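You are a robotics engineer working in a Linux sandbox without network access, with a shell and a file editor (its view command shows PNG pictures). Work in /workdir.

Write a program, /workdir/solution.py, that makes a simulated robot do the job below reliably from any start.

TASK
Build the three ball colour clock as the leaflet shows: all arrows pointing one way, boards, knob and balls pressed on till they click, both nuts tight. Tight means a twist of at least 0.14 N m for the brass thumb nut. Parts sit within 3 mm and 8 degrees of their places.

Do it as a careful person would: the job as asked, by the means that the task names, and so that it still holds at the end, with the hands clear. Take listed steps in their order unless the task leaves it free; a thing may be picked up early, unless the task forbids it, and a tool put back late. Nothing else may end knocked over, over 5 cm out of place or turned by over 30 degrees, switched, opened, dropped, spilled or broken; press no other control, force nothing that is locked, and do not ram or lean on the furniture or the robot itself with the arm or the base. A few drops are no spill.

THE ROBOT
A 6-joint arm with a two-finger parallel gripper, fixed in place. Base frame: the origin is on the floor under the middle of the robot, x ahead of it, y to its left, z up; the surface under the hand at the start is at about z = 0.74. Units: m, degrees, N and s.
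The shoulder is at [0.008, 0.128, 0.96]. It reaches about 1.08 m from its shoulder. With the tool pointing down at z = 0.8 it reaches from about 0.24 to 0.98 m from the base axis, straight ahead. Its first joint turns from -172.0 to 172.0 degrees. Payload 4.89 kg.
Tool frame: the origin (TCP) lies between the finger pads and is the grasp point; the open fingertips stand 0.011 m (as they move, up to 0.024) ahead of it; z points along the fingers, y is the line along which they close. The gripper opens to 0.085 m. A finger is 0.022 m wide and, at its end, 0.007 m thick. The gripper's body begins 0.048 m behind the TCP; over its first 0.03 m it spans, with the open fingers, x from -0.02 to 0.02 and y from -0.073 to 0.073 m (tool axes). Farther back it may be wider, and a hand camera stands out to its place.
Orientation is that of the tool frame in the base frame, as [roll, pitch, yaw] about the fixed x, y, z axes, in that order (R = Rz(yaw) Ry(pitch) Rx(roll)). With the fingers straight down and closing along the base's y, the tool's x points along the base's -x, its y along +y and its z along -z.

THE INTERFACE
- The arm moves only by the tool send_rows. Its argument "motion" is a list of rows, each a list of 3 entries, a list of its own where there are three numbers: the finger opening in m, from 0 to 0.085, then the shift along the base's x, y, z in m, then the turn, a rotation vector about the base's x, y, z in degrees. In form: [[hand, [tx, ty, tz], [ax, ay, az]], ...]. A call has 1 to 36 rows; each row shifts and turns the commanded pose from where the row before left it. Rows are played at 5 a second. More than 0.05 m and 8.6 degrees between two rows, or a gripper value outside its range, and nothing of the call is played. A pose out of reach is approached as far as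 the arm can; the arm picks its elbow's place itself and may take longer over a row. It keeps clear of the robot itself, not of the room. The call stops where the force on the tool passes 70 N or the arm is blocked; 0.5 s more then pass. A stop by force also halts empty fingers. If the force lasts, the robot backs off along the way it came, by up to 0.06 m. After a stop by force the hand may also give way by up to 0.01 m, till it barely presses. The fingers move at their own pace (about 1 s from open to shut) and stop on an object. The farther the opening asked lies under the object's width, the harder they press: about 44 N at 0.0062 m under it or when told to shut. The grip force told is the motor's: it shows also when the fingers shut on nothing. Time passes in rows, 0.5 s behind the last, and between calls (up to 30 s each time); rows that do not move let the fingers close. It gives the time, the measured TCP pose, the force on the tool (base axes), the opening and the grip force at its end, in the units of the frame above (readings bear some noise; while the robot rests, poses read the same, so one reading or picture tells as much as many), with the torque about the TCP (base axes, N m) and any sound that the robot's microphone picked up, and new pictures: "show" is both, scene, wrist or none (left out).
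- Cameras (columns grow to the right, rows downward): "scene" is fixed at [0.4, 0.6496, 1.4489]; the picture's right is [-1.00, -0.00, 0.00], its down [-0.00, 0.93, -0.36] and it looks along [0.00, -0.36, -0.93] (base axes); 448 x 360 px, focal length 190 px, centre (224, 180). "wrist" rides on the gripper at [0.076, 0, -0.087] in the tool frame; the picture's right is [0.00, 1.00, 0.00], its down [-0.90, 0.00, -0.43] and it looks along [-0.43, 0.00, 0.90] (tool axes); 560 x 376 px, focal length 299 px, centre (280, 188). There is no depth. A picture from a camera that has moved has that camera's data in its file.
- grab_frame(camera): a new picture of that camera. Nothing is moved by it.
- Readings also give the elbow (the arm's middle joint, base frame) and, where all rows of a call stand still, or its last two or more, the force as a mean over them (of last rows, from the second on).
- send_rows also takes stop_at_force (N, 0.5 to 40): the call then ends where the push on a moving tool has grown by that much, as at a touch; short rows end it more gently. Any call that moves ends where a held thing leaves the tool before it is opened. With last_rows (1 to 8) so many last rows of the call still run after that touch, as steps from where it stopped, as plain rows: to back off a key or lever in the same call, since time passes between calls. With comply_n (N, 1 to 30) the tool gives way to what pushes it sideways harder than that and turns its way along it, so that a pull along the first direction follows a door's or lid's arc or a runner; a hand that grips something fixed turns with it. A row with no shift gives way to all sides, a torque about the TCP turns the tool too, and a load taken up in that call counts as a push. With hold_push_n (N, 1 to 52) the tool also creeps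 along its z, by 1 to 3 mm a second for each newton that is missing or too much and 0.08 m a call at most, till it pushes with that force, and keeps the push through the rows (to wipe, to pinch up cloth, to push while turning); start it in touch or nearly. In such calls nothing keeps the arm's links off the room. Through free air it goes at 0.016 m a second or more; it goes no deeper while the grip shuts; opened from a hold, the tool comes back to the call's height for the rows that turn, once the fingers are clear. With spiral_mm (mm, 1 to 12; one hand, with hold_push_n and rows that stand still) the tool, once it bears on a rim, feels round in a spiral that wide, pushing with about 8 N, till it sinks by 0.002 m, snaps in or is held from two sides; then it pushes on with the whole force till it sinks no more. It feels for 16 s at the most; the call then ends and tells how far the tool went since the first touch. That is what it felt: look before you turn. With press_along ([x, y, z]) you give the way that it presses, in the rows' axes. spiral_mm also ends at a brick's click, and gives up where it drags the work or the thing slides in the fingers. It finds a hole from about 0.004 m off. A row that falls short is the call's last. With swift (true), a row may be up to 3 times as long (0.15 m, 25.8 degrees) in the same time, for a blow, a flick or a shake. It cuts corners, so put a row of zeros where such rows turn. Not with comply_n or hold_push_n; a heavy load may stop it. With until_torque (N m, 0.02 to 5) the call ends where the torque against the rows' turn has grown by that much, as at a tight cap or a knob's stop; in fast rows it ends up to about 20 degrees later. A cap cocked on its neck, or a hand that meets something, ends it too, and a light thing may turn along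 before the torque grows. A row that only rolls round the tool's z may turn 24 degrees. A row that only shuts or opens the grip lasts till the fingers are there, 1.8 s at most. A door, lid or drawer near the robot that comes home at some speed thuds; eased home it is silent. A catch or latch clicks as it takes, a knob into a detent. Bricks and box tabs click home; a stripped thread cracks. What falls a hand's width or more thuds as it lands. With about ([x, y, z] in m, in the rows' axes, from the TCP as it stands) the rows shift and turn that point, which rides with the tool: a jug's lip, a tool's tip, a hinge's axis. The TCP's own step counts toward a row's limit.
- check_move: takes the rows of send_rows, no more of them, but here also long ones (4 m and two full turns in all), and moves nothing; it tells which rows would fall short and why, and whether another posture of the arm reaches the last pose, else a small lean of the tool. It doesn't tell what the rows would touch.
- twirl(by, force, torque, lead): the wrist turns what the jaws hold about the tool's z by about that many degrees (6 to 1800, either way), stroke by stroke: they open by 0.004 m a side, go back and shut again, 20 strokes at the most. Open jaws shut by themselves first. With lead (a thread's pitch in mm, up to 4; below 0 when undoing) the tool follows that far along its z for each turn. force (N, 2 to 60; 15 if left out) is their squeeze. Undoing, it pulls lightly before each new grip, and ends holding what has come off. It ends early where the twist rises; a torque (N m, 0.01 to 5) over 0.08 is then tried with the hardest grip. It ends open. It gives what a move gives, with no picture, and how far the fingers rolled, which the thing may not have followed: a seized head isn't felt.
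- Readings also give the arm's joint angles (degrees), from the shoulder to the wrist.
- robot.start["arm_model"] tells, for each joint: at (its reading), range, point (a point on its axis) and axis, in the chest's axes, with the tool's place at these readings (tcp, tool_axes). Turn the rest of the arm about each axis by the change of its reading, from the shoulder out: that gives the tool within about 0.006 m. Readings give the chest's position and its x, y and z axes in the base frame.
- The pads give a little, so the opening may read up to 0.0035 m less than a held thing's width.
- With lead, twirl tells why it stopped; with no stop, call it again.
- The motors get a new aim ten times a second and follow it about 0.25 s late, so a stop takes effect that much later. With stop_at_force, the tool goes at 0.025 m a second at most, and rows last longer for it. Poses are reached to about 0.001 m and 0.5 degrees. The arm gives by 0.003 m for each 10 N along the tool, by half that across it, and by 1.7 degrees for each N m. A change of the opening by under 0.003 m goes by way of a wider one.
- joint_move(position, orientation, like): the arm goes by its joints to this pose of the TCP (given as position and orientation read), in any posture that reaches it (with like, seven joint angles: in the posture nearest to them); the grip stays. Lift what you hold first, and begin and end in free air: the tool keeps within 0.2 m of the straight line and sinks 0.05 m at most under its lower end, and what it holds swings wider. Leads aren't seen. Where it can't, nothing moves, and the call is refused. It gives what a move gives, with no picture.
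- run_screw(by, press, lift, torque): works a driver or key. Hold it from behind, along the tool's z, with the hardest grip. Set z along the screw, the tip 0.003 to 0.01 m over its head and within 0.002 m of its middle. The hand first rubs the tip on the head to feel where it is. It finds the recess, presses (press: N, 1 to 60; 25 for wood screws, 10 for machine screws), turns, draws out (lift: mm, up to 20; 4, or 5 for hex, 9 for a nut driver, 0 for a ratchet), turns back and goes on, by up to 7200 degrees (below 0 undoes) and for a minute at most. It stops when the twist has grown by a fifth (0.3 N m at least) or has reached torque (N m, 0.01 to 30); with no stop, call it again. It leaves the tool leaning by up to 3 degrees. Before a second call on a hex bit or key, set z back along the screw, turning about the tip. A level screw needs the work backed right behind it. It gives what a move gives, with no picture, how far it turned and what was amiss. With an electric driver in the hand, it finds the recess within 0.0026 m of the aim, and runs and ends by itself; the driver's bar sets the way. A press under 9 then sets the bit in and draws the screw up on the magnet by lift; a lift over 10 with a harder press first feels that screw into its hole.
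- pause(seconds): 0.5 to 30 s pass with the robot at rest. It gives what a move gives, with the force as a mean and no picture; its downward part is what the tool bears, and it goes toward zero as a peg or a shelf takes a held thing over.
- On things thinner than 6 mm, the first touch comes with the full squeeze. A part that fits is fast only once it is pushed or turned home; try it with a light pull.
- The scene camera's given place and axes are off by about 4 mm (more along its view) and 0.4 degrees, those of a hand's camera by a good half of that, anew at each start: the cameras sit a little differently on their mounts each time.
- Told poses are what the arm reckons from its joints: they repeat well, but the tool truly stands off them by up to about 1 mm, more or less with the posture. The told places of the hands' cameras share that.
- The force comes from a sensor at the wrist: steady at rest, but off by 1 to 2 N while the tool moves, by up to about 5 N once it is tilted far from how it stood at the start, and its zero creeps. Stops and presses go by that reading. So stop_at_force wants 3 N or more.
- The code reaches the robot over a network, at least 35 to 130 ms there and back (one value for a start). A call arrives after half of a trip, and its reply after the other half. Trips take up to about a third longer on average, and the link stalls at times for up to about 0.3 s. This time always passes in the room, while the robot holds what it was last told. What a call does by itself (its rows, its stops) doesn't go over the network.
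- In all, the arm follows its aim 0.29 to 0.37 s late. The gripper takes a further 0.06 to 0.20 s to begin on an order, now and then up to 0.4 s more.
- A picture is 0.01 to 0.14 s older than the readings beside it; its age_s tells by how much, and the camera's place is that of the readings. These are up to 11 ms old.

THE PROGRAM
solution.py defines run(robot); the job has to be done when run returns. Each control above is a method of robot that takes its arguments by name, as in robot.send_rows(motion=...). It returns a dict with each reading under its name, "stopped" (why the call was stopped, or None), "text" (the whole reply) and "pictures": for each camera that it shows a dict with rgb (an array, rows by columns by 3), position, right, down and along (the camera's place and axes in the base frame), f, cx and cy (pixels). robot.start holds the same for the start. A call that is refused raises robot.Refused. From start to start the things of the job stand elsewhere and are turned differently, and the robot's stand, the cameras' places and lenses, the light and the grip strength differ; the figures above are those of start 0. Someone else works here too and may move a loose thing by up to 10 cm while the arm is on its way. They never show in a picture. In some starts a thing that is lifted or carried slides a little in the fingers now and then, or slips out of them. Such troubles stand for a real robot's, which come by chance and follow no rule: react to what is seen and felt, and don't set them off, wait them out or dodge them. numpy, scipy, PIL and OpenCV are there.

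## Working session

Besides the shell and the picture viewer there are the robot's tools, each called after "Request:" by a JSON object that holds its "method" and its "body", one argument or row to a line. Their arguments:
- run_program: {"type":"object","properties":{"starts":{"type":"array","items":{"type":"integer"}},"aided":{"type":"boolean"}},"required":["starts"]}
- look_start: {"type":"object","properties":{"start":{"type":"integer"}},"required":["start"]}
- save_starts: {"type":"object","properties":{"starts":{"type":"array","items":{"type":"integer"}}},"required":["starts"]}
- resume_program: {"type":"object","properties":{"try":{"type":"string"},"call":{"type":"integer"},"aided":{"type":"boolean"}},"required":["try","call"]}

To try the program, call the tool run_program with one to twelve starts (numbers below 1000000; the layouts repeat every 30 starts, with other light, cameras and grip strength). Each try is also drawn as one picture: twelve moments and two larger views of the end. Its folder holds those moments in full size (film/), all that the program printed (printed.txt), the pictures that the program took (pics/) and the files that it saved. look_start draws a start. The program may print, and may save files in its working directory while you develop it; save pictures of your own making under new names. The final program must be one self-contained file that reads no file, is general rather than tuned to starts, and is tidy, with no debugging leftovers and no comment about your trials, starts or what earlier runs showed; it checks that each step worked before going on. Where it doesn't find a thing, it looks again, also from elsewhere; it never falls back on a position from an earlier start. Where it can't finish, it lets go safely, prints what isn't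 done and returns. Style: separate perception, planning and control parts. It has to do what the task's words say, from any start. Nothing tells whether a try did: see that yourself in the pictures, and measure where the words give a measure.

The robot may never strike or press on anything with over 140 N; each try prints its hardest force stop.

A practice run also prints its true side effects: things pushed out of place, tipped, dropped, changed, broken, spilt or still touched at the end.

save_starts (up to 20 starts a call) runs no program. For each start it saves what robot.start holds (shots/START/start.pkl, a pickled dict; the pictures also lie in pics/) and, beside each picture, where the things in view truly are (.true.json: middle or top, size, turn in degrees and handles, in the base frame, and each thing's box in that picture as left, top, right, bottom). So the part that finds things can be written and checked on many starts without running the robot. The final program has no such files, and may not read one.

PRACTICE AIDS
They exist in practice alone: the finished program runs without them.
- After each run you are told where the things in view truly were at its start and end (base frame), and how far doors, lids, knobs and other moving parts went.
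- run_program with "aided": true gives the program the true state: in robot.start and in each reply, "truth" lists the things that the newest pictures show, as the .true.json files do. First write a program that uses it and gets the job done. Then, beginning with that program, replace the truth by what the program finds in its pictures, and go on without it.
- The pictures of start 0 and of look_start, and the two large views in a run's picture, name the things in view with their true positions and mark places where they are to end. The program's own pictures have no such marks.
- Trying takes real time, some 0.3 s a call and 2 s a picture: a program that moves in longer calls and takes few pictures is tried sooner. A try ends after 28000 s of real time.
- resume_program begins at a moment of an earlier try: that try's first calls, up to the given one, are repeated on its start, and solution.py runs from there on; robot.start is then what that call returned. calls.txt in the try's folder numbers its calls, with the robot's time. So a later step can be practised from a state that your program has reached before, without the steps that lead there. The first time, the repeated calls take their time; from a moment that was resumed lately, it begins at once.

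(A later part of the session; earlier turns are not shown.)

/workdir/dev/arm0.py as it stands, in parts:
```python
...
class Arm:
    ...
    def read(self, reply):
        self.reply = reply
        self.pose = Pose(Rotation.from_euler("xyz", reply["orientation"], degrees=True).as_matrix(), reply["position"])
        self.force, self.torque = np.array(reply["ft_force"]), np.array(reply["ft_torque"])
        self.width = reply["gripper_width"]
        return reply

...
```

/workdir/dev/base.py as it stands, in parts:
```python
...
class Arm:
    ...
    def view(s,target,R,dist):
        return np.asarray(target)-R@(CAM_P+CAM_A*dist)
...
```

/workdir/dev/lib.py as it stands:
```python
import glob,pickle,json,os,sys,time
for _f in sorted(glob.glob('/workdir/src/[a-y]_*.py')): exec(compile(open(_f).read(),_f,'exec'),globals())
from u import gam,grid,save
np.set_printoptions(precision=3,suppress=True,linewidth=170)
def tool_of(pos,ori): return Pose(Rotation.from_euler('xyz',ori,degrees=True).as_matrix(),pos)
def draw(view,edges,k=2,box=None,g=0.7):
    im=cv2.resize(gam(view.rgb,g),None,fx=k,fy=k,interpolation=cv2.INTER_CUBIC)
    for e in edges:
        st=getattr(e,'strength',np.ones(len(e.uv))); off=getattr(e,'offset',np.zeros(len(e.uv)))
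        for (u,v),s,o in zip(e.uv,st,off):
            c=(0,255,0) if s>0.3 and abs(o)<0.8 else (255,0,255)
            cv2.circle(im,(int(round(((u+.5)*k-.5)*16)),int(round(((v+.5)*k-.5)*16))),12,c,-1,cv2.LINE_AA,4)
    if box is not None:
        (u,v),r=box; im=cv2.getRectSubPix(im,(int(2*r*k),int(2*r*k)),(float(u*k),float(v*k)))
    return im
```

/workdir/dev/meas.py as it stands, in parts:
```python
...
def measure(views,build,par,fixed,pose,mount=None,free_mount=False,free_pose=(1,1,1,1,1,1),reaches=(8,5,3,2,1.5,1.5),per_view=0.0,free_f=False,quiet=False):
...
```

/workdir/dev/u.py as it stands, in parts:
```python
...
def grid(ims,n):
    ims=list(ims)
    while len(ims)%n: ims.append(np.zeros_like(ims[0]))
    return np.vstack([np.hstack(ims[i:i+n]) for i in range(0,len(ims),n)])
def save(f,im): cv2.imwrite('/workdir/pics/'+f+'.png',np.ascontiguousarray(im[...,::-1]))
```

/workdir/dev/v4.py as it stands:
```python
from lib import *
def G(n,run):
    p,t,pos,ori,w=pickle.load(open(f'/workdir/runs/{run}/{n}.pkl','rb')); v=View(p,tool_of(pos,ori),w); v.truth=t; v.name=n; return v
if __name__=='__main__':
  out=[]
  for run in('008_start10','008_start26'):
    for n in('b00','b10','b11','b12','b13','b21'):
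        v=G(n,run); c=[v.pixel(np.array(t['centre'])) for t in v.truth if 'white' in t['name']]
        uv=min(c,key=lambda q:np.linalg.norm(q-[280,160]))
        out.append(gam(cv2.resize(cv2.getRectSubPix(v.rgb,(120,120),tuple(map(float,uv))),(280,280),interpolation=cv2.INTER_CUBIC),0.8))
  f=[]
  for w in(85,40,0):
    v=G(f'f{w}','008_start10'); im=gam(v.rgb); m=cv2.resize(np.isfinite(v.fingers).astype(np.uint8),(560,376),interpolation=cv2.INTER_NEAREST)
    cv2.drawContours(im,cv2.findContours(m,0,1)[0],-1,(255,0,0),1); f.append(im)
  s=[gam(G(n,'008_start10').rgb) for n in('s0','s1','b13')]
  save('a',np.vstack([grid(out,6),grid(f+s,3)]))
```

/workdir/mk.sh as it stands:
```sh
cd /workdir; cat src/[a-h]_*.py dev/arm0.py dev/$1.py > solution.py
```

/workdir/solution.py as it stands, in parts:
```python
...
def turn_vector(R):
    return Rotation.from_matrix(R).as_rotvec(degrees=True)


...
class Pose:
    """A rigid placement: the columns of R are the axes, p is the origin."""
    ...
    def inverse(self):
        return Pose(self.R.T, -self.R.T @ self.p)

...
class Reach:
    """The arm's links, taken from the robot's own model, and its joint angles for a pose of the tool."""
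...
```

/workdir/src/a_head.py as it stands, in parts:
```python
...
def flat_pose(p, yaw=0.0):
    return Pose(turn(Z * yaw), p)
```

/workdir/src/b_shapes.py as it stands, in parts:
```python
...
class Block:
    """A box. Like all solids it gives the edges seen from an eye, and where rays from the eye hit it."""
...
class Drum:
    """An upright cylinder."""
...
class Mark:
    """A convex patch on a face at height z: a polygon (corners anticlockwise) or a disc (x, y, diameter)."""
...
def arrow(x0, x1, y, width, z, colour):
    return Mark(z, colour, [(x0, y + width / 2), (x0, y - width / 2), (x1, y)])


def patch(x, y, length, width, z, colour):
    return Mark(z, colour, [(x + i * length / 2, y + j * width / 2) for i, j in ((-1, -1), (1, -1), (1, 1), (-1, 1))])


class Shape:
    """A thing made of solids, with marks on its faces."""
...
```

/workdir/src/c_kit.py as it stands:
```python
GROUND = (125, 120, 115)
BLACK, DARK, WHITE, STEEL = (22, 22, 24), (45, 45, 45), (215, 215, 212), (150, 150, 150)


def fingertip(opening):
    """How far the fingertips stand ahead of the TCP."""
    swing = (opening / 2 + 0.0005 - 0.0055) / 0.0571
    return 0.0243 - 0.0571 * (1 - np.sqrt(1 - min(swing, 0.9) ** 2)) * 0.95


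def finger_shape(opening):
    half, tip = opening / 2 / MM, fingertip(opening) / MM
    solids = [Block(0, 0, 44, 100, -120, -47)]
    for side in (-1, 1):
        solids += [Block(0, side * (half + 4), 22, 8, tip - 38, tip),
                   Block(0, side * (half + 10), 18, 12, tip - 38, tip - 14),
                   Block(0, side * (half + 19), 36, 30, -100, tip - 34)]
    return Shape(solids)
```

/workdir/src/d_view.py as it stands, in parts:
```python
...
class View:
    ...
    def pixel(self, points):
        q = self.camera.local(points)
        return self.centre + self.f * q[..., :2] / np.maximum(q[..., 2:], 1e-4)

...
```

View /workdir/pics/a.png

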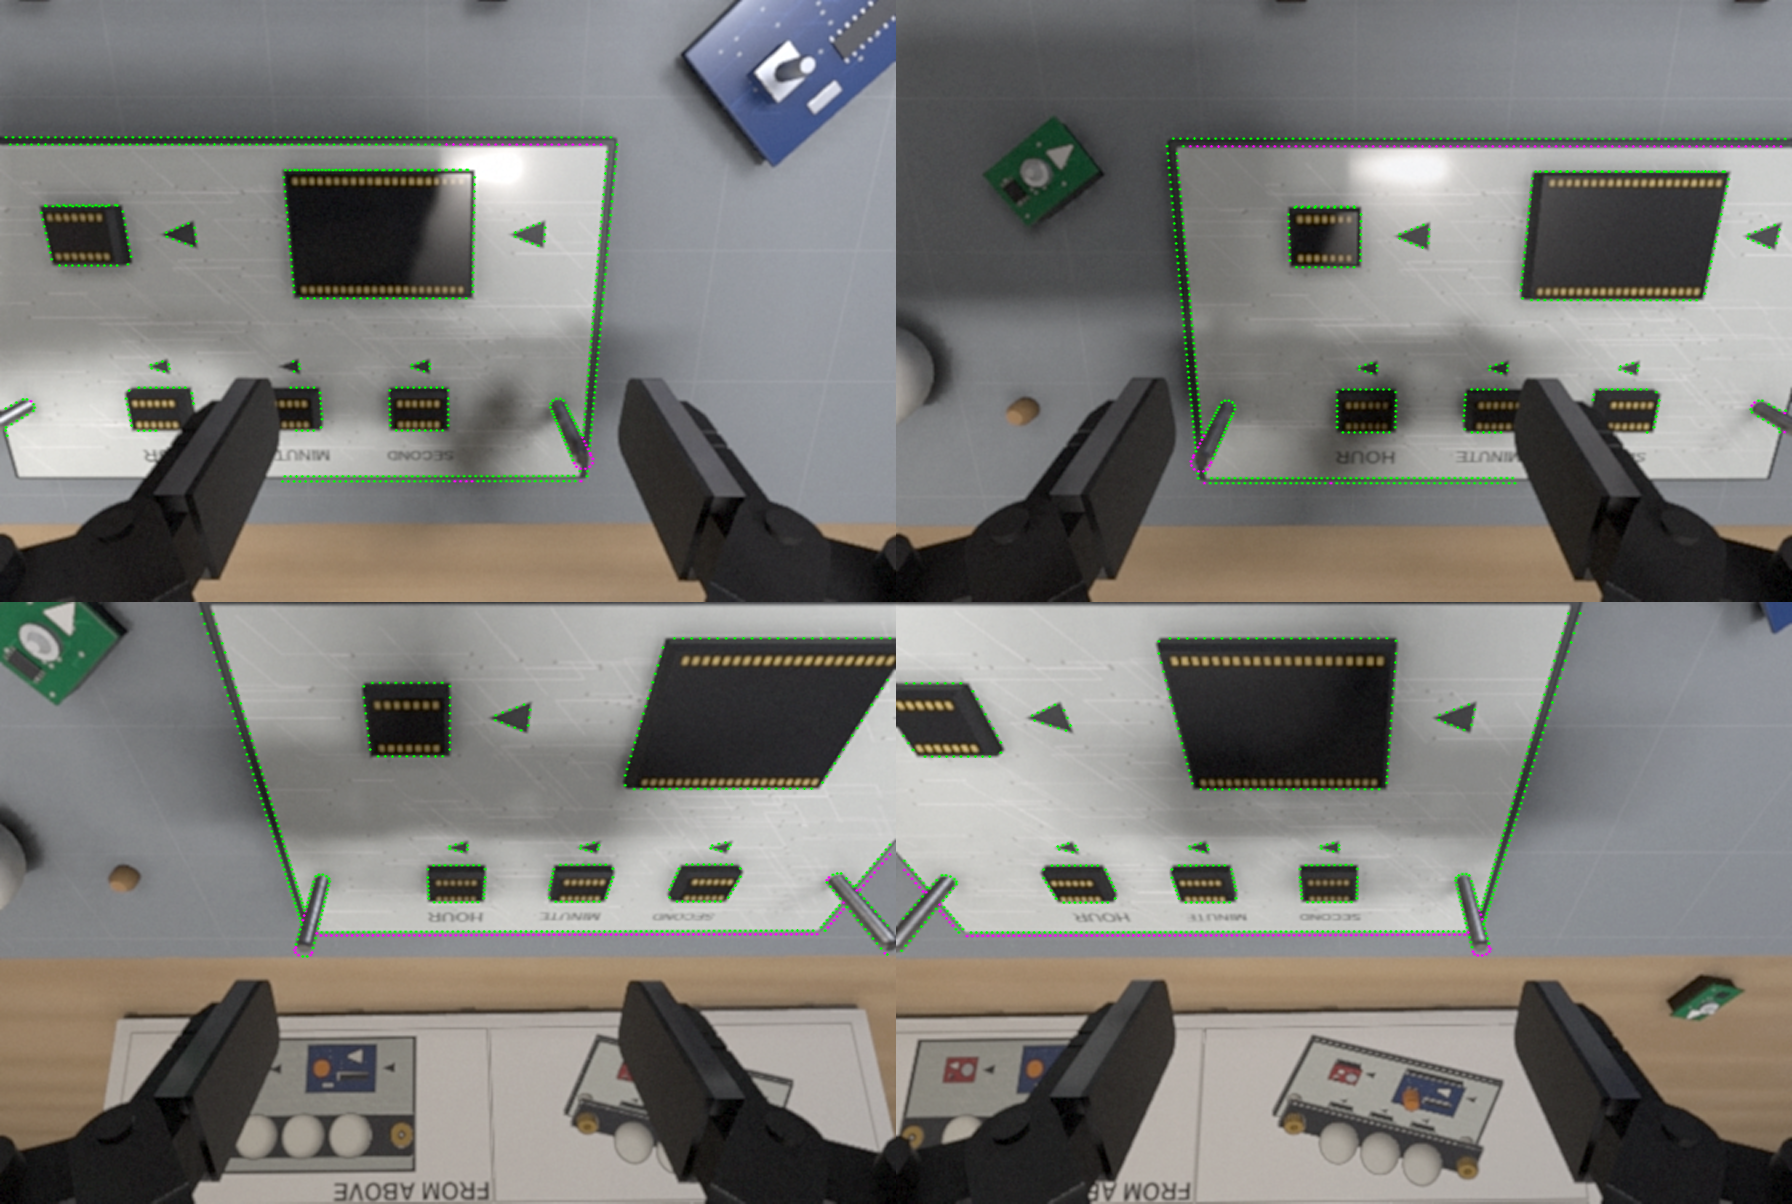

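```bash
cd /workdir/dev
rm -f ../pics/a.png; sed -i "s/for n in('b00','b10','b11','b12','b13','b21'):/for n in('b00','b10','b11','b12','b13','b20'):/" v4.py; python3 v4.py; cat > t.py <<'E'
from v4 import *
N=Pose(np.array([[0,1,0],[-0.9026,0,-0.4305],[-0.4305,0,0.9026]]).T,[0.0758,0,-0.0874])
for run in('008_start10','008_start26'):
    for n in ['top','c0','c2','c3','c6','c9','c11','b10','b20']:
        v=G(n,run); T=v.told@N.inverse(); print(n,(v.tool.p-T.p)*1000,turn_vector(v.tool.R@T.R.T),v.tool.p)
E
python3 t.py
```

```text
top [ 0.301 -0.613 -0.508] [-0.048 -0.039 -0.045] [0.335 0.417 1.05 ]
c0 [ 0.547 -0.584  0.101] [-0.096  0.017 -0.039] [0.441 0.523 0.892]
c2 [ 0.134 -1.063 -0.372] [-0.099  0.003 -0.042] [0.378 0.459 0.867]
c3 [ 0.514 -0.67  -0.314] [-0.122 -0.007 -0.036] [0.44  0.411 0.891]
c6 [ 0.222 -0.706 -0.007] [-0.154  0.002 -0.101] [0.378 0.446 0.883]
c9 [ 0.607 -0.614 -0.332] [-0.089 -0.013 -0.023] [0.369 0.483 0.884]
c11 [ 0.593 -0.332 -0.284] [-0.139  0.036 -0.017] [0.363 0.464 0.883]
b10 [ 0.46  -0.915 -0.012] [-0.054 -0.007 -0.059] [0.716 0.195 0.824]
b20 [ 0.145 -0.95  -0.381] [-0.139  0.017 -0.051] [0.366 0.191 0.824]
top [ 0.516  0.176 -0.222] [-0.035  0.058  0.02 ] [0.441 0.381 1.05 ]
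c0 [ 0.845 -0.073 -0.217] [-0.046 -0.027 -0.005] [0.547 0.487 0.891]
c2 [ 0.59  -0.127 -0.305] [-0.042  0.026  0.006] [0.483 0.423 0.867]
c3 [ 0.604 -0.067 -0.176] [-0.046 -0.038 -0.086] [0.547 0.374 0.892]
c6 [ 0.351  0.044 -0.308] [-0.048  0.07  -0.005] [0.483 0.409 0.883]
c9 [ 0.515  0.138 -0.148] [-0.001  0.091 -0.042] [0.475 0.447 0.884]
c11 [ 0.548 -0.194 -0.36 ] [-0.121  0.034 -0.086] [0.469 0.428 0.883]
b10 [ 0.935 -0.155 -0.693] [ 0.004  0.034 -0.025] [0.866 0.154 0.823]
b20 [ 0.597 -0.053 -0.196] [-0.085  0.018 -0.01 ] [0.682 0.172 0.831]
```

View /workdir/pics/a.png

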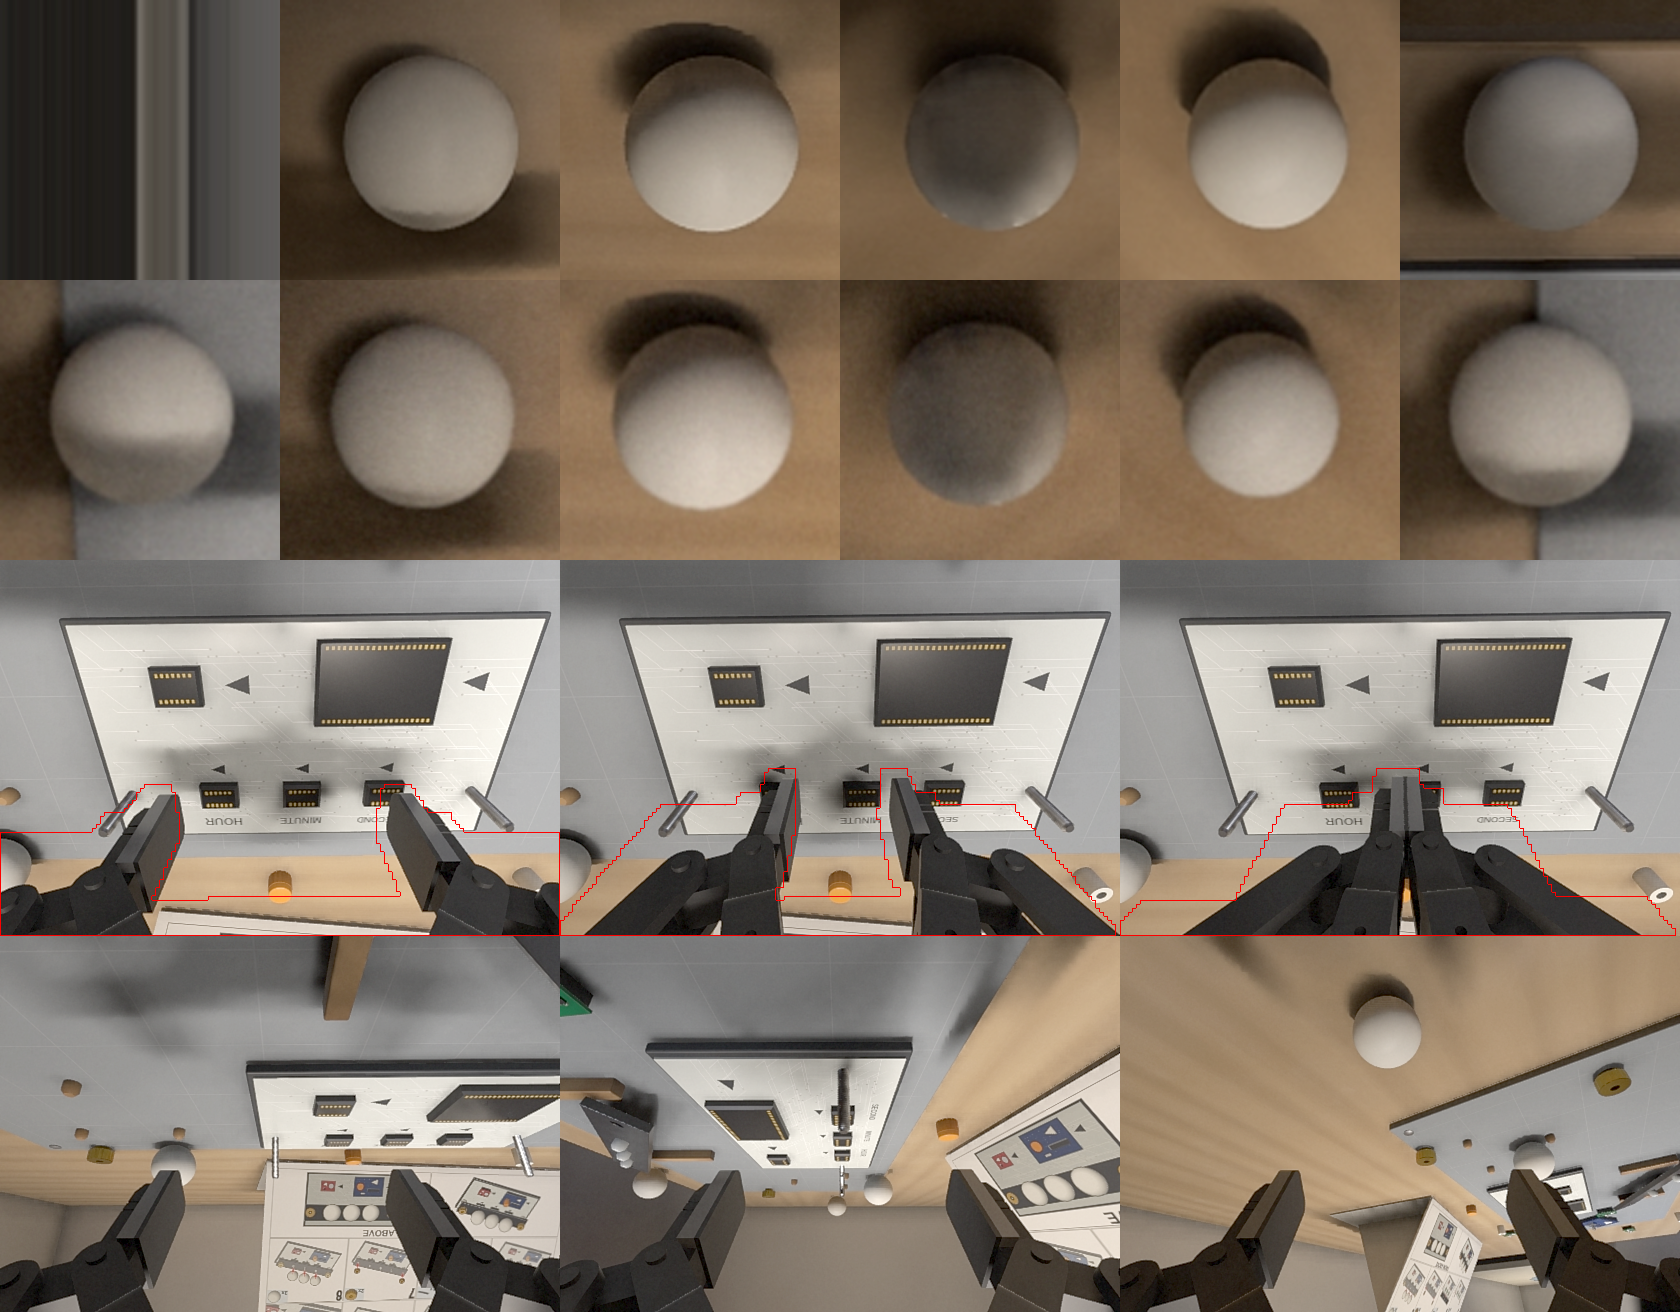

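```bash
cd /workdir/dev; python3 - <<'E'
s=open('../src/c_kit.py').read()
s=s.replace("""Block(0, 0, 44, 100, -120, -47)]""","""Block(0, 0, 44, 100, -120, -58)]""")
s=s.replace("""Block(0, side * (half + 10), 18, 12, tip - 38, tip - 14),
                   Block(0, side * (half + 19), 36, 30, -100, tip - 34)]""","""Block(0, side * (half + 9), 16, 10, tip - 38, tip - 14),
                   Block(0, side * (half + 10), 27, 20, -100, tip - 36),
                   Block(0, side * (half / 2 + 32), 27, 36, -100, tip - 47)]""")
open('../src/c_kit.py','w').write(s)
E
cat > m2.py <<'E'
from meas import *
from v4 import G
def base(L,W,h,inl,inw,hh,bx,by,bl,bw,rx,ry,rl,rw,gx,gy,gl,gw,pitch,sx,sy,sd,st,a0,a1,ay,aw,b0,b1,c0,c1,cy,cw,z0):
    S=[Block(0,0,L,W,z0,h-1.5,BLACK,BLACK),Block(0,0,inl,inw,h-1,h,WHITE,BLACK),Block(bx,by,bl,bw,h,h+hh,BLACK,BLACK),Block(rx,ry,rl,rw,h,h+hh,BLACK,BLACK)]
    S+=[Block(gx+i*pitch,gy,gl,gw,h,h+hh,BLACK,BLACK) for i in(-1,0,1)]+[Drum(i*sx,sy,sd,h,st,(90,90,90),(90,90,90)) for i in(-1,1)]
    M=[arrow(a0,a1,ay,aw,h,DARK),arrow(b0,b1,ay,aw,h,DARK)]+[arrow(c0+i*pitch,c1+i*pitch,cy,cw,h,DARK) for i in(-1,0,1)]
    return Shape(S,M,3.5)
BP=dict(L=220,W=125,h=8,inl=217,inw=122,hh=4.5,bx=-36,by=-32,bl=60,bw=41,rx=61,ry=-32,rl=23,rw=19,gx=0,gy=31,gl=21,gw=15,pitch=47,sx=98,sy=31,sd=5.5,st=41,a0=-89.5,a1=-78,ay=-32,aw=9,b0=27,b1=38.5,c0=-4,c1=4.5,cy=15,cw=5.5,z0=0)
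if __name__=='__main__':
  run,c={'10':('008_start10',[0.385,0.467,0.748]),'26':('008_start26',[0.491,0.431,0.748])}[sys.argv[1]]
  V=[G(n,run) for n in[f'c{i}' for i in range(14)]+['f85','s0','s1','s2']]
  par,pose,mount,es=measure(V,base,BP,list(BP),flat_pose(c,-45),free_mount=True,reaches=(10,8,5,3,2),quiet=True)
  par,pose,mount,es=measure(V,base,BP,('h',),pose,mount,free_mount=True,reaches=(3,3,2,2,1.5),per_view=0.5,free_f=True)
  pickle.dump((par,pose.R,pose.p,mount.R,mount.p),open(f'cal{sys.argv[1]}.pkl','wb'))
E
(python3 m2.py 10 > o1.txt & python3 m2.py 26 > o2.txt; wait); cat o1.txt o2.txt
```

```text
{'L': 219.45, 'W': 124.98, 'inl': 212.66, 'inw': 119.43, 'hh': 4.69, 'bx': -35.08, 'by': -32.05, 'bl': 59.06, 'bw': 41.06, 'rx': 60.15, 'ry': -32.06, 'rl': 22.88, 'rw': 18.97, 'gx': 0.01, 'gy': 30.1, 'gl': 20.93, 'gw': 14.95, 'pitch': 46.12, 'sx': 96.38, 'sy': 30.13, 'sd': 5.48, 'st': 40.1, 'a0': -88.16, 'a1': -76.63, 'ay': -32.06, 'aw': 9.02, 'b0': 26.26, 'b1': 37.73, 'c0': -3.83, 'c1': 4.29, 'cy': 14.61, 'cw': 5.53, 'z0': 0.99}
pose [384.485 467.531 750.905] -45.01923842354141 0.14657871781197013 mount [-1.751  0.056 -2.751] [-0.113 -0.167  0.348] df -0.7566020631297019
   c0 629 1.0 0.115 [-0.096 -0.134 -0.113  0.048  0.033  0.005]
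   c1 628 0.99 0.091 [ 0.035 -0.316 -0.253 -0.081 -0.026  0.006]
   c2 669 0.93 0.202 [ 0.027 -0.277 -0.336 -0.081 -0.004 -0.012]
   c3 549 1.0 0.092 [ 0.115  0.15   0.305  0.083 -0.045  0.022]
   c4 499 1.0 0.136 [ 0.14   0.335  0.041  0.048 -0.034 -0.052]
   c5 500 0.95 0.146 [-0.069  0.401 -0.182 -0.051  0.002 -0.018]
   c6 575 0.99 0.108 [ 0.122 -0.041 -0.259 -0.101 -0.042 -0.004]
   c7 601 1.0 0.073 [-0.26   0.161  0.23   0.031  0.068  0.025]
   c8 540 1.0 0.129 [ 0.386 -0.08  -0.163  0.027  0.004 -0.003]
   c9 500 1.0 0.138 [-0.183  0.085 -0.093  0.024  0.024  0.012]
   c10 506 0.96 0.151 [-0.249 -0.126 -0.132 -0.087  0.042  0.024]
   c11 540 0.99 0.108 [-0.186 -0.363 -0.007 -0.084  0.05   0.01 ]
   c12 581 0.99 0.072 [-0.057  0.384  0.129  0.088  0.058  0.036]
   c13 628 1.0 0.163 [ 0.365 -0.38   0.728 -0.006 -0.117  0.022]
   f85 652 1.0 0.239 [-0.056 -0.3   -0.024 -0.031  0.022 -0.013]
   s0 444 0.95 0.231 [ 0.024 -0.228  0.612  0.015 -0.037 -0.011]
   s1 567 0.93 0.204 [ 0.326  0.592 -0.446  0.078 -0.035 -0.044]
   s2 564 0.88 0.245 [-0.383  0.138 -0.039  0.081  0.038 -0.004]
{'L': 220.13, 'W': 125.68, 'inl': 213.54, 'inw': 119.97, 'hh': 4.55, 'bx': -35.2, 'by': -32.16, 'bl': 59.03, 'bw': 41.12, 'rx': 60.34, 'ry': -32.18, 'rl': 22.71, 'rw': 18.86, 'gx': -0.01, 'gy': 30.23, 'gl': 20.71, 'gw': 14.84, 'pitch': 46.28, 'sx': 96.76, 'sy': 30.28, 'sd': 5.22, 'st': 39.99, 'a0': -88.3, 'a1': -76.95, 'ay': -32.16, 'aw': 8.48, 'b0': 26.5, 'b1': 37.81, 'c0': -3.73, 'c1': 7.0, 'cy': 14.66, 'cw': 4.14, 'z0': 1.19}
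pose [489.989 431.524 750.746] -44.92639114867228 0.0932781185404804 mount [0.372 1.239 2.898] [0.123 0.056 0.008] df -0.901698520464027
   c0 626 0.99 0.112 [ 0.044 -0.389  0.127 -0.015 -0.005  0.009]
   c1 611 0.99 0.174 [ 0.237  0.094  0.104  0.011 -0.047 -0.031]
   c2 671 0.91 0.203 [ 0.068 -0.35  -0.216 -0.102 -0.009  0.014]
   c3 531 0.99 0.086 [-0.116 -0.213  0.15  -0.006  0.009  0.001]
   c4 494 1.0 0.176 [ 0.288  0.663 -0.143  0.1   -0.063 -0.046]
   c5 500 0.93 0.168 [ 0.058  0.087 -0.391 -0.01  -0.005 -0.025]
   c6 558 1.0 0.164 [-0.197 -0.227 -0.009 -0.083 -0.009  0.004]
   c7 600 0.99 0.065 [-0.208  0.106  0.121  0.038  0.049  0.038]
   c8 538 0.99 0.078 [ 0.254  0.052 -0.05   0.003  0.007 -0.007]
   c9 497 1.0 0.179 [ 0.031  0.138 -0.222 -0.032  0.003  0.017]
   c10 496 0.93 0.17 [-0.043 -0.094 -0.125 -0.103  0.016  0.035]
   c11 534 0.99 0.154 [ 0.092 -0.065  0.135 -0.061  0.036  0.07 ]
   c12 567 0.99 0.062 [ 0.047  0.386  0.116  0.061 -0.004  0.034]
   c13 636 0.99 0.278 [-0.079 -0.376  0.631 -0.058  0.022  0.011]
   f85 655 0.96 0.197 [ 0.155 -0.442 -0.022 -0.069 -0.014  0.02 ]
   s0 432 0.92 0.22 [-0.607  0.236  0.647  0.084  0.068 -0.082]
   s1 569 0.87 0.28 [ 0.526  0.322 -0.393  0.108 -0.103 -0.089]
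   s2 566 0.83 0.29 [-0.549  0.074 -0.463  0.135  0.048  0.026]
```

```bash
cd /workdir/dev; cat > m3.py <<'E'
from m2 import *
BP=dict(L=220,W=125,h=10,inl=212,inw=119,hh=4.6,bx=-35,by=-32,bl=59,bw=41,rx=60,ry=-32,rl=23,rw=19,gx=0,gy=30,gl=21,gw=15,pitch=46,sx=96,sy=30,sd=5.4,st=42,a0=-88,a1=-76.5,ay=-32,aw=9,b0=26.2,b1=37.7,c0=-3.8,c1=4.4,cy=14.5,cw=5.6,z0=0)
N=Pose(Rotation.from_matrix(np.array([[0,1,0],[-0.9026,0,-0.4305],[-0.4305,0,0.9026]]).T).as_matrix(),[0.0758,0,-0.0874])
if __name__=='__main__':
  run,c={'10':('008_start10',[0.385,0.467,0.748]),'26':('008_start26',[0.491,0.431,0.748])}[sys.argv[1]]
  for mode in('cam','tool'):
    V=[G(n,run) for n in[f'c{i}' for i in range(14)]+['f85','s0','s1','s2']]
    if mode=='tool':
        for v in V: v.told=v.tool@N
    par,pose,mount,es=measure(V,base,BP,list(BP),flat_pose(c,-45),free_mount=True,reaches=(10,8,5,3,2,1.5),quiet=True,free_f=True)
    print(mode,pose.p*1000,pose.yaw,pose.tilt,mount.p*1000,turn_vector(mount.R),V[0].f)
    D=[]
    for v in V:
        _,P,_,_=measure([v],base,BP,list(BP),pose,mount,reaches=(3,2,1.5),quiet=True)
        D.append(np.r_[(P.p-pose.p)*1000,turn_vector(P.R@pose.R.T)])
    D=np.array(D); print(D[:,:3].T.round(2)); print(D.std(0))
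E
(python3 m3.py 10 > o1.txt & python3 m3.py 26 > o2.txt; wait); cat o1.txt o2.txt
```

```text
cam [384.519 467.664 748.62 ] -44.856797661313124 0.10255051496384443 [-1.87  -0.17  -2.087] [-0.123 -0.111  0.192] 298.16625800116327
[[ 0.18 -0.01  0.18  0.06 -0.13 -0.12  0.09 -0.05  0.21 -0.08 -0.02 -0.05  0.03 -0.18  0.05 -0.02  0.75 -0.43]
 [ 0.04 -0.04  0.02 -0.12  0.01  0.06  0.1   0.02  0.18 -0.14 -0.17 -0.06  0.11  0.2  -0.06  0.12 -0.91 -0.15]
 [-0.09 -0.11 -0.09  0.25  0.02 -0.4  -0.29  0.29 -0.1  -0.01  0.01  0.09  0.11  0.96  0.12  0.18 -0.34  0.19]]
[0.228 0.235 0.293 0.139 0.089 0.033]
tool [384.995 466.738 747.868] -44.81731124743435 0.04207063510991306 [-1.897 -0.437 -2.255] [-0.147 -0.084  0.112] 299.0697252544585
[[ 0.04 -0.02 -0.05  0.05  0.16 -0.04 -0.12  0.13 -0.2   0.05  0.02 -0.06 -0.04  0.28  0.09  0.04  0.35 -0.38]
 [ 0.09 -0.16 -0.19 -0.01  0.19 -0.02 -0.1   0.12 -0.17 -0.02 -0.01  0.18  0.05  0.03  0.    0.25 -0.66  0.2 ]
 [ 0.28  0.14 -0.18 -0.04 -0.02 -0.34 -0.09  0.27 -0.22 -0.07 -0.12  0.05  0.    0.62  0.06  0.11 -0.23  0.12]]
[0.161 0.202 0.219 0.164 0.108 0.055]
cam [490.089 431.562 748.505] -44.87231542437222 0.07622789705286634 [0.309 0.923 3.605] [ 0.117  0.091 -0.038] 299.28524377574763
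[[ 0.14 -0.11  0.25  0.1  -0.09  0.17  0.16 -0.1   0.19 -0.    0.03 -0.02  0.05 -0.11  0.07  0.04  0.81 -0.75]
 [ 0.25 -0.03  0.36 -0.07  0.03 -0.25 -0.07 -0.13  0.02 -0.09 -0.11  0.31 -0.08 -0.02 -0.1   0.46 -0.66  0.29]
 [ 0.2  -0.02 -0.66  0.24 -0.45 -0.23 -0.07  0.13  0.01 -0.25 -0.02  0.04  0.09  0.76  0.02 -0.01 -0.27  0.14]]
[0.282 0.253 0.292 0.102 0.105 0.041]
tool [490.739 431.466 747.96 ] -44.96299997418806 0.12315496271896091 [0.375 0.498 3.48 ] [0.061 0.055 0.012] 299.73343675932057
[[ 0.3   0.02  0.12  0.08 -0.08  0.01 -0.29 -0.03  0.09 -0.27  0.54 -0.1   0.22 -0.03  0.01  0.    0.61 -0.46]
 [ 0.02  0.02  0.2   0.02  0.12 -0.03  0.05 -0.   -0.08  0.08 -0.35 -0.06  0.03 -0.02 -0.04  0.36 -0.59  0.14]
 [ 0.21  0.12 -0.71  0.24 -0.4  -0.26 -0.15  0.2  -0.14 -0.18 -0.12 -0.09  0.16  0.68  0.2   0.08 -0.23 -0.22]]
[0.258 0.197 0.298 0.132 0.133 0.044]
```

```bash
cd /workdir/dev; rm -f ../pics/a.png; cat > m4.py <<'E'
from m3 import *
def gg(n):
    v=g(n); v.told=v.tool@N; v.mount(Pose()); return v
V=[gg(n) for n in('base0','base100','base101','base110','base111','base2','base3','ov1','black0','black1','black2','blue1','blue2','brass2')]
par,pose,mount,es=measure(V,base,BP,list(BP),flat_pose([0.455,0.679,0.748],-45),free_mount=True,reaches=(10,8,5,3,2,1.5),quiet=True)
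print(pose.p,mount.p*1000,turn_vector(mount.R))
BLUE,RED,GREEN=(25,50,120),(170,40,50),(20,115,65)
def blue(L,W,t,sl,sw,a0,a1,ay,aw,cx,cy,cl,cw,ex,ey,es,eh,sd,sh):
    return Shape([Block(0,0,L,W,t-1.6,t,BLUE),Block(0,0,sl,sw,0,t-1.6,BLACK,BLACK),Block(ex,ey,es,es,t,eh,STEEL),Drum(ex,ey,sd,eh,sh,STEEL)],[arrow(a0,a1,ay,aw,t,WHITE),patch(cx,cy,cl,cw,t,DARK)])
def red(L,W,t,sl,sw,a0,a1,ay,aw,ex,ey,ed,eh,cx,cy,cl,cw):
    return Shape([Block(0,0,L,W,t-1.6,t,RED),Block(0,0,sl,sw,0,t-1.6,BLACK,BLACK),Drum(ex,ey,ed,t,eh,STEEL,STEEL)],[arrow(a0,a1,ay,aw,t,WHITE),patch(cx,cy,cl,cw,t,DARK)],1)
def green(L,W,t,sl,sw,a0,a1,ay,aw,ex,ey,ed,eh,cx,cy,cl,cw):
    return Shape([Block(0,0,L,W,t-1.6,t,GREEN),Block(0,0,sl,sw,0,t-1.6,BLACK,BLACK),Drum(ex,ey,ed,t,eh,WHITE,STEEL)],[arrow(a0,a1,ay,aw,t,WHITE),patch(cx,cy,cl,cw,t,DARK)],1)
def knob(d,h,d2,h2): return Shape([Drum(0,0,d,0,h2,(200,120,40)),Drum(0,0,d2,h2,h,(200,120,40))],[],1)
def spacer(d,h,b): return Shape([Drum(0,0,d,0,h,WHITE)],[Mark(h,DARK,disc=(0,0,b))],1)
def nut(d,h,b,z0,d2): return Shape([Drum(0,0,d,z0,h,(160,120,30)),Drum(0,0,d2,0,z0,(160,120,30))],[Mark(h,BLACK,disc=(0,0,b))],1)
def bar(L,W,t,hx,hd,pitch,pd,ph,td,th): return Shape([Block(0,0,L,W,0,t,BLACK,BLACK)]+[Drum(i*pitch,0,pd,t,ph,STEEL,STEEL) for i in(-1,0,1)]+[Drum(i*pitch,0,td,ph,th,WHITE,STEEL) for i in(-1,0,1)],[Mark(t,(120,120,120),disc=(i*hx,0,hd)) for i in(-1,1)],2)
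jobs=[('blue',blue,dict(L=70,W=46,t=9,sl=66,sw=46,a0=-20.5,a1=-3.5,ay=-11,aw=13.5,cx=-12,cy=8.5,cl=30,cw=7,ex=21,ey=0,es=12,eh=14,sd=5.5,sh=24),[0.27,0.731,0.748],0),
('red',red,dict(L=32,W=24,t=9,sl=29,sw=24,a0=2.5,a1=13.5,ay=-4,aw=9,ex=-7,ey=0,ed=13,eh=12,cx=8,cy=6,cl=5,cw=4),[0.083,0.763,0.740],-140),
('green',green,dict(L=31,W=20,t=9,sl=27,sw=20,a0=5,a1=14,ay=0,aw=7.5,ex=-1.5,ey=0,ed=9,eh=12,cx=-11.5,cy=0,cl=5,cw=7),[0.182,0.934,0.740],-118),
('orange',knob,dict(d=18,h=15,d2=17,h2=10),[0.322,0.482,0.740],0),('cream',spacer,dict(d=15,h=18,b=6.5),[0.206,0.704,0.748],0),('brass',nut,dict(d=22,h=14,b=6,z0=3,d2=12),[0.533,0.402,0.748],0),
('black',bar,dict(L=216,W=38,t=4,hx=96,hd=7.5,pitch=46,pd=9,ph=10,td=5,th=14),[0.362,0.585,0.758],-45)]
out=[]
for n,f,P,c,yaw in jobs:
    V=[gg(n+str(k)) for k in range(3)]
    if n=='brass': V=V[2:]+[gg('black1'),gg('black2')]; c=[0.461,0.458,0.748]; V=V[1:]+[gg('black0'),gg('base0'),gg('base110')]
    fp=(1,1,0,0,0,n in('blue','red','green','black'))
    par,p,_,es=measure(V,f,P,list(P),flat_pose(c,yaw),mount,free_pose=fp,reaches=(5,3,2),quiet=True)
    print(n); par,p,_,es=measure(V,f,P,['d2'] if n=='brass' else [],p,mount,free_pose=fp,reaches=(3,3,3,2,2,1.5))
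    r={'blue':95,'black':110}.get(n,50)
    for e in es[:2]: out.append(cv2.resize(draw(e.view,[e],4,(e.view.pixel(p([0.06*(n=='black'),0,0.008])),r)),(260,260),interpolation=cv2.INTER_AREA))
save('a',grid(out[0::2]+out[1::2],7))
E
python3 m4.py
```

```text
[0.456 0.678 0.748] [-0.418 -0.542  3.407] [-0.03  -0.039 -0.115]
blue
{'L': 69.71, 'W': 45.56, 't': 9.35, 'sl': 63.89, 'sw': 45.73, 'a0': -20.03, 'a1': -2.97, 'ay': -11.17, 'aw': 13.36, 'cx': -11.71, 'cy': 7.86, 'cl': 30.4, 'cw': 7.07, 'ex': 20.15, 'ey': -0.01, 'es': 12.09, 'eh': 14.06, 'sd': 5.47, 'sh': 24.55}
pose [271.1   731.244 748.   ] -0.08162489992886555 0.0 mount [-0.418 -0.542  3.407] [-0.03  -0.039 -0.115] df 0
   blue0 273 0.97 0.459 
   blue1 464 0.87 0.407 
   blue2 495 0.89 0.287 
red
{'L': 31.85, 'W': 23.87, 't': 9.13, 'sl': 27.8, 'sw': 24.12, 'a0': 2.54, 'a1': 13.61, 'ay': -3.95, 'aw': 8.9, 'ex': -6.96, 'ey': 0.03, 'ed': 12.21, 'eh': 11.17, 'cx': 7.74, 'cy': 6.09, 'cl': 5.19, 'cw': 3.85}
pose [ 83.728 763.093 740.   ] -140.0358529092026 0.0 mount [-0.418 -0.542  3.407] [-0.03  -0.039 -0.115] df 0
   red0 226 1.0 0.134 
   red1 281 0.95 0.268 
   red2 337 0.74 0.451 
green
{'L': 30.51, 'W': 19.68, 't': 9.43, 'sl': 25.62, 'sw': 19.72, 'a0': 5.92, 'a1': 15.0, 'ay': 0.09, 'aw': 7.37, 'ex': -0.31, 'ey': 0.13, 'ed': 8.32, 'eh': 11.7, 'cx': -10.44, 'cy': 0.38, 'cl': 5.14, 'cw': 6.37}
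pose [182.756 933.412 740.   ] -118.51380826790081 0.0 mount [-0.418 -0.542  3.407] [-0.03  -0.039 -0.115] df 0
   green0 226 0.96 0.199 
   green1 317 0.92 0.159 
   green2 310 0.91 0.424 
orange
{'d': 17.52, 'h': 14.14, 'd2': 16.2, 'h2': 9.7}
pose [322.538 481.82  740.   ] 0.0 0.0 mount [-0.418 -0.542  3.407] [-0.03  -0.039 -0.115] df 0
   orange0 77 0.99 1.14 
   orange1 159 0.9 0.264 
   orange2 160 0.74 0.201 
cream
{'d': 15.25, 'h': 17.38, 'b': 6.5}
pose [206.922 703.424 748.   ] 0.0 0.0 mount [-0.418 -0.542  3.407] [-0.03  -0.039 -0.115] df 0
   cream0 68 1.0 0.371 
   cream1 125 0.94 0.128 
   cream2 125 0.88 0.34 
brass
{'d': 21.16, 'h': 13.83, 'b': 5.96, 'z0': 4.11}
pose [461.554 457.841 748.   ] 0.0 0.0 mount [-0.418 -0.542  3.407] [-0.03  -0.039 -0.115] df 0
   black1 133 0.8 0.392 
   black2 134 0.94 0.485 
   black0 114 0.78 0.242 
   base0 134 0.99 0.242 
   base110 0 nan nan 
black
{'L': 216.24, 'W': 38.26, 't': 5.24, 'hx': 95.46, 'hd': 3.89, 'pitch': 46.01, 'pd': 9.54, 'ph': 11.29, 'td': 5.92, 'th': 14.15}
pose [362.973 585.185 758.   ] -45.08735491482358 0.0 mount [-0.418 -0.542  3.407] [-0.03  -0.039 -0.115] df 0
   black0 387 0.62 0.253 
   black1 412 0.84 0.339 
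   black2 309 0.66 0.314 /workdir/dev/meas.py:48: RuntimeWarning: Mean of empty slice.
  for e,d in zip(es,dv): ok=e.strength>0.3; print('  ',e.view.name,len(ok),ok.mean().round(2),np.median(np.abs(e.offset[ok])).round(3),d if per_view else '')
numpy/_core/_methods.py:144: RuntimeWarning: invalid value encountered in scalar divide
  ret = ret.dtype.type(ret / rcount)
numpy/_core/fromnumeric.py:3860: RuntimeWarning: Mean of empty slice.
  return _methods._mean(a, axis=axis, dtype=dtype,
```

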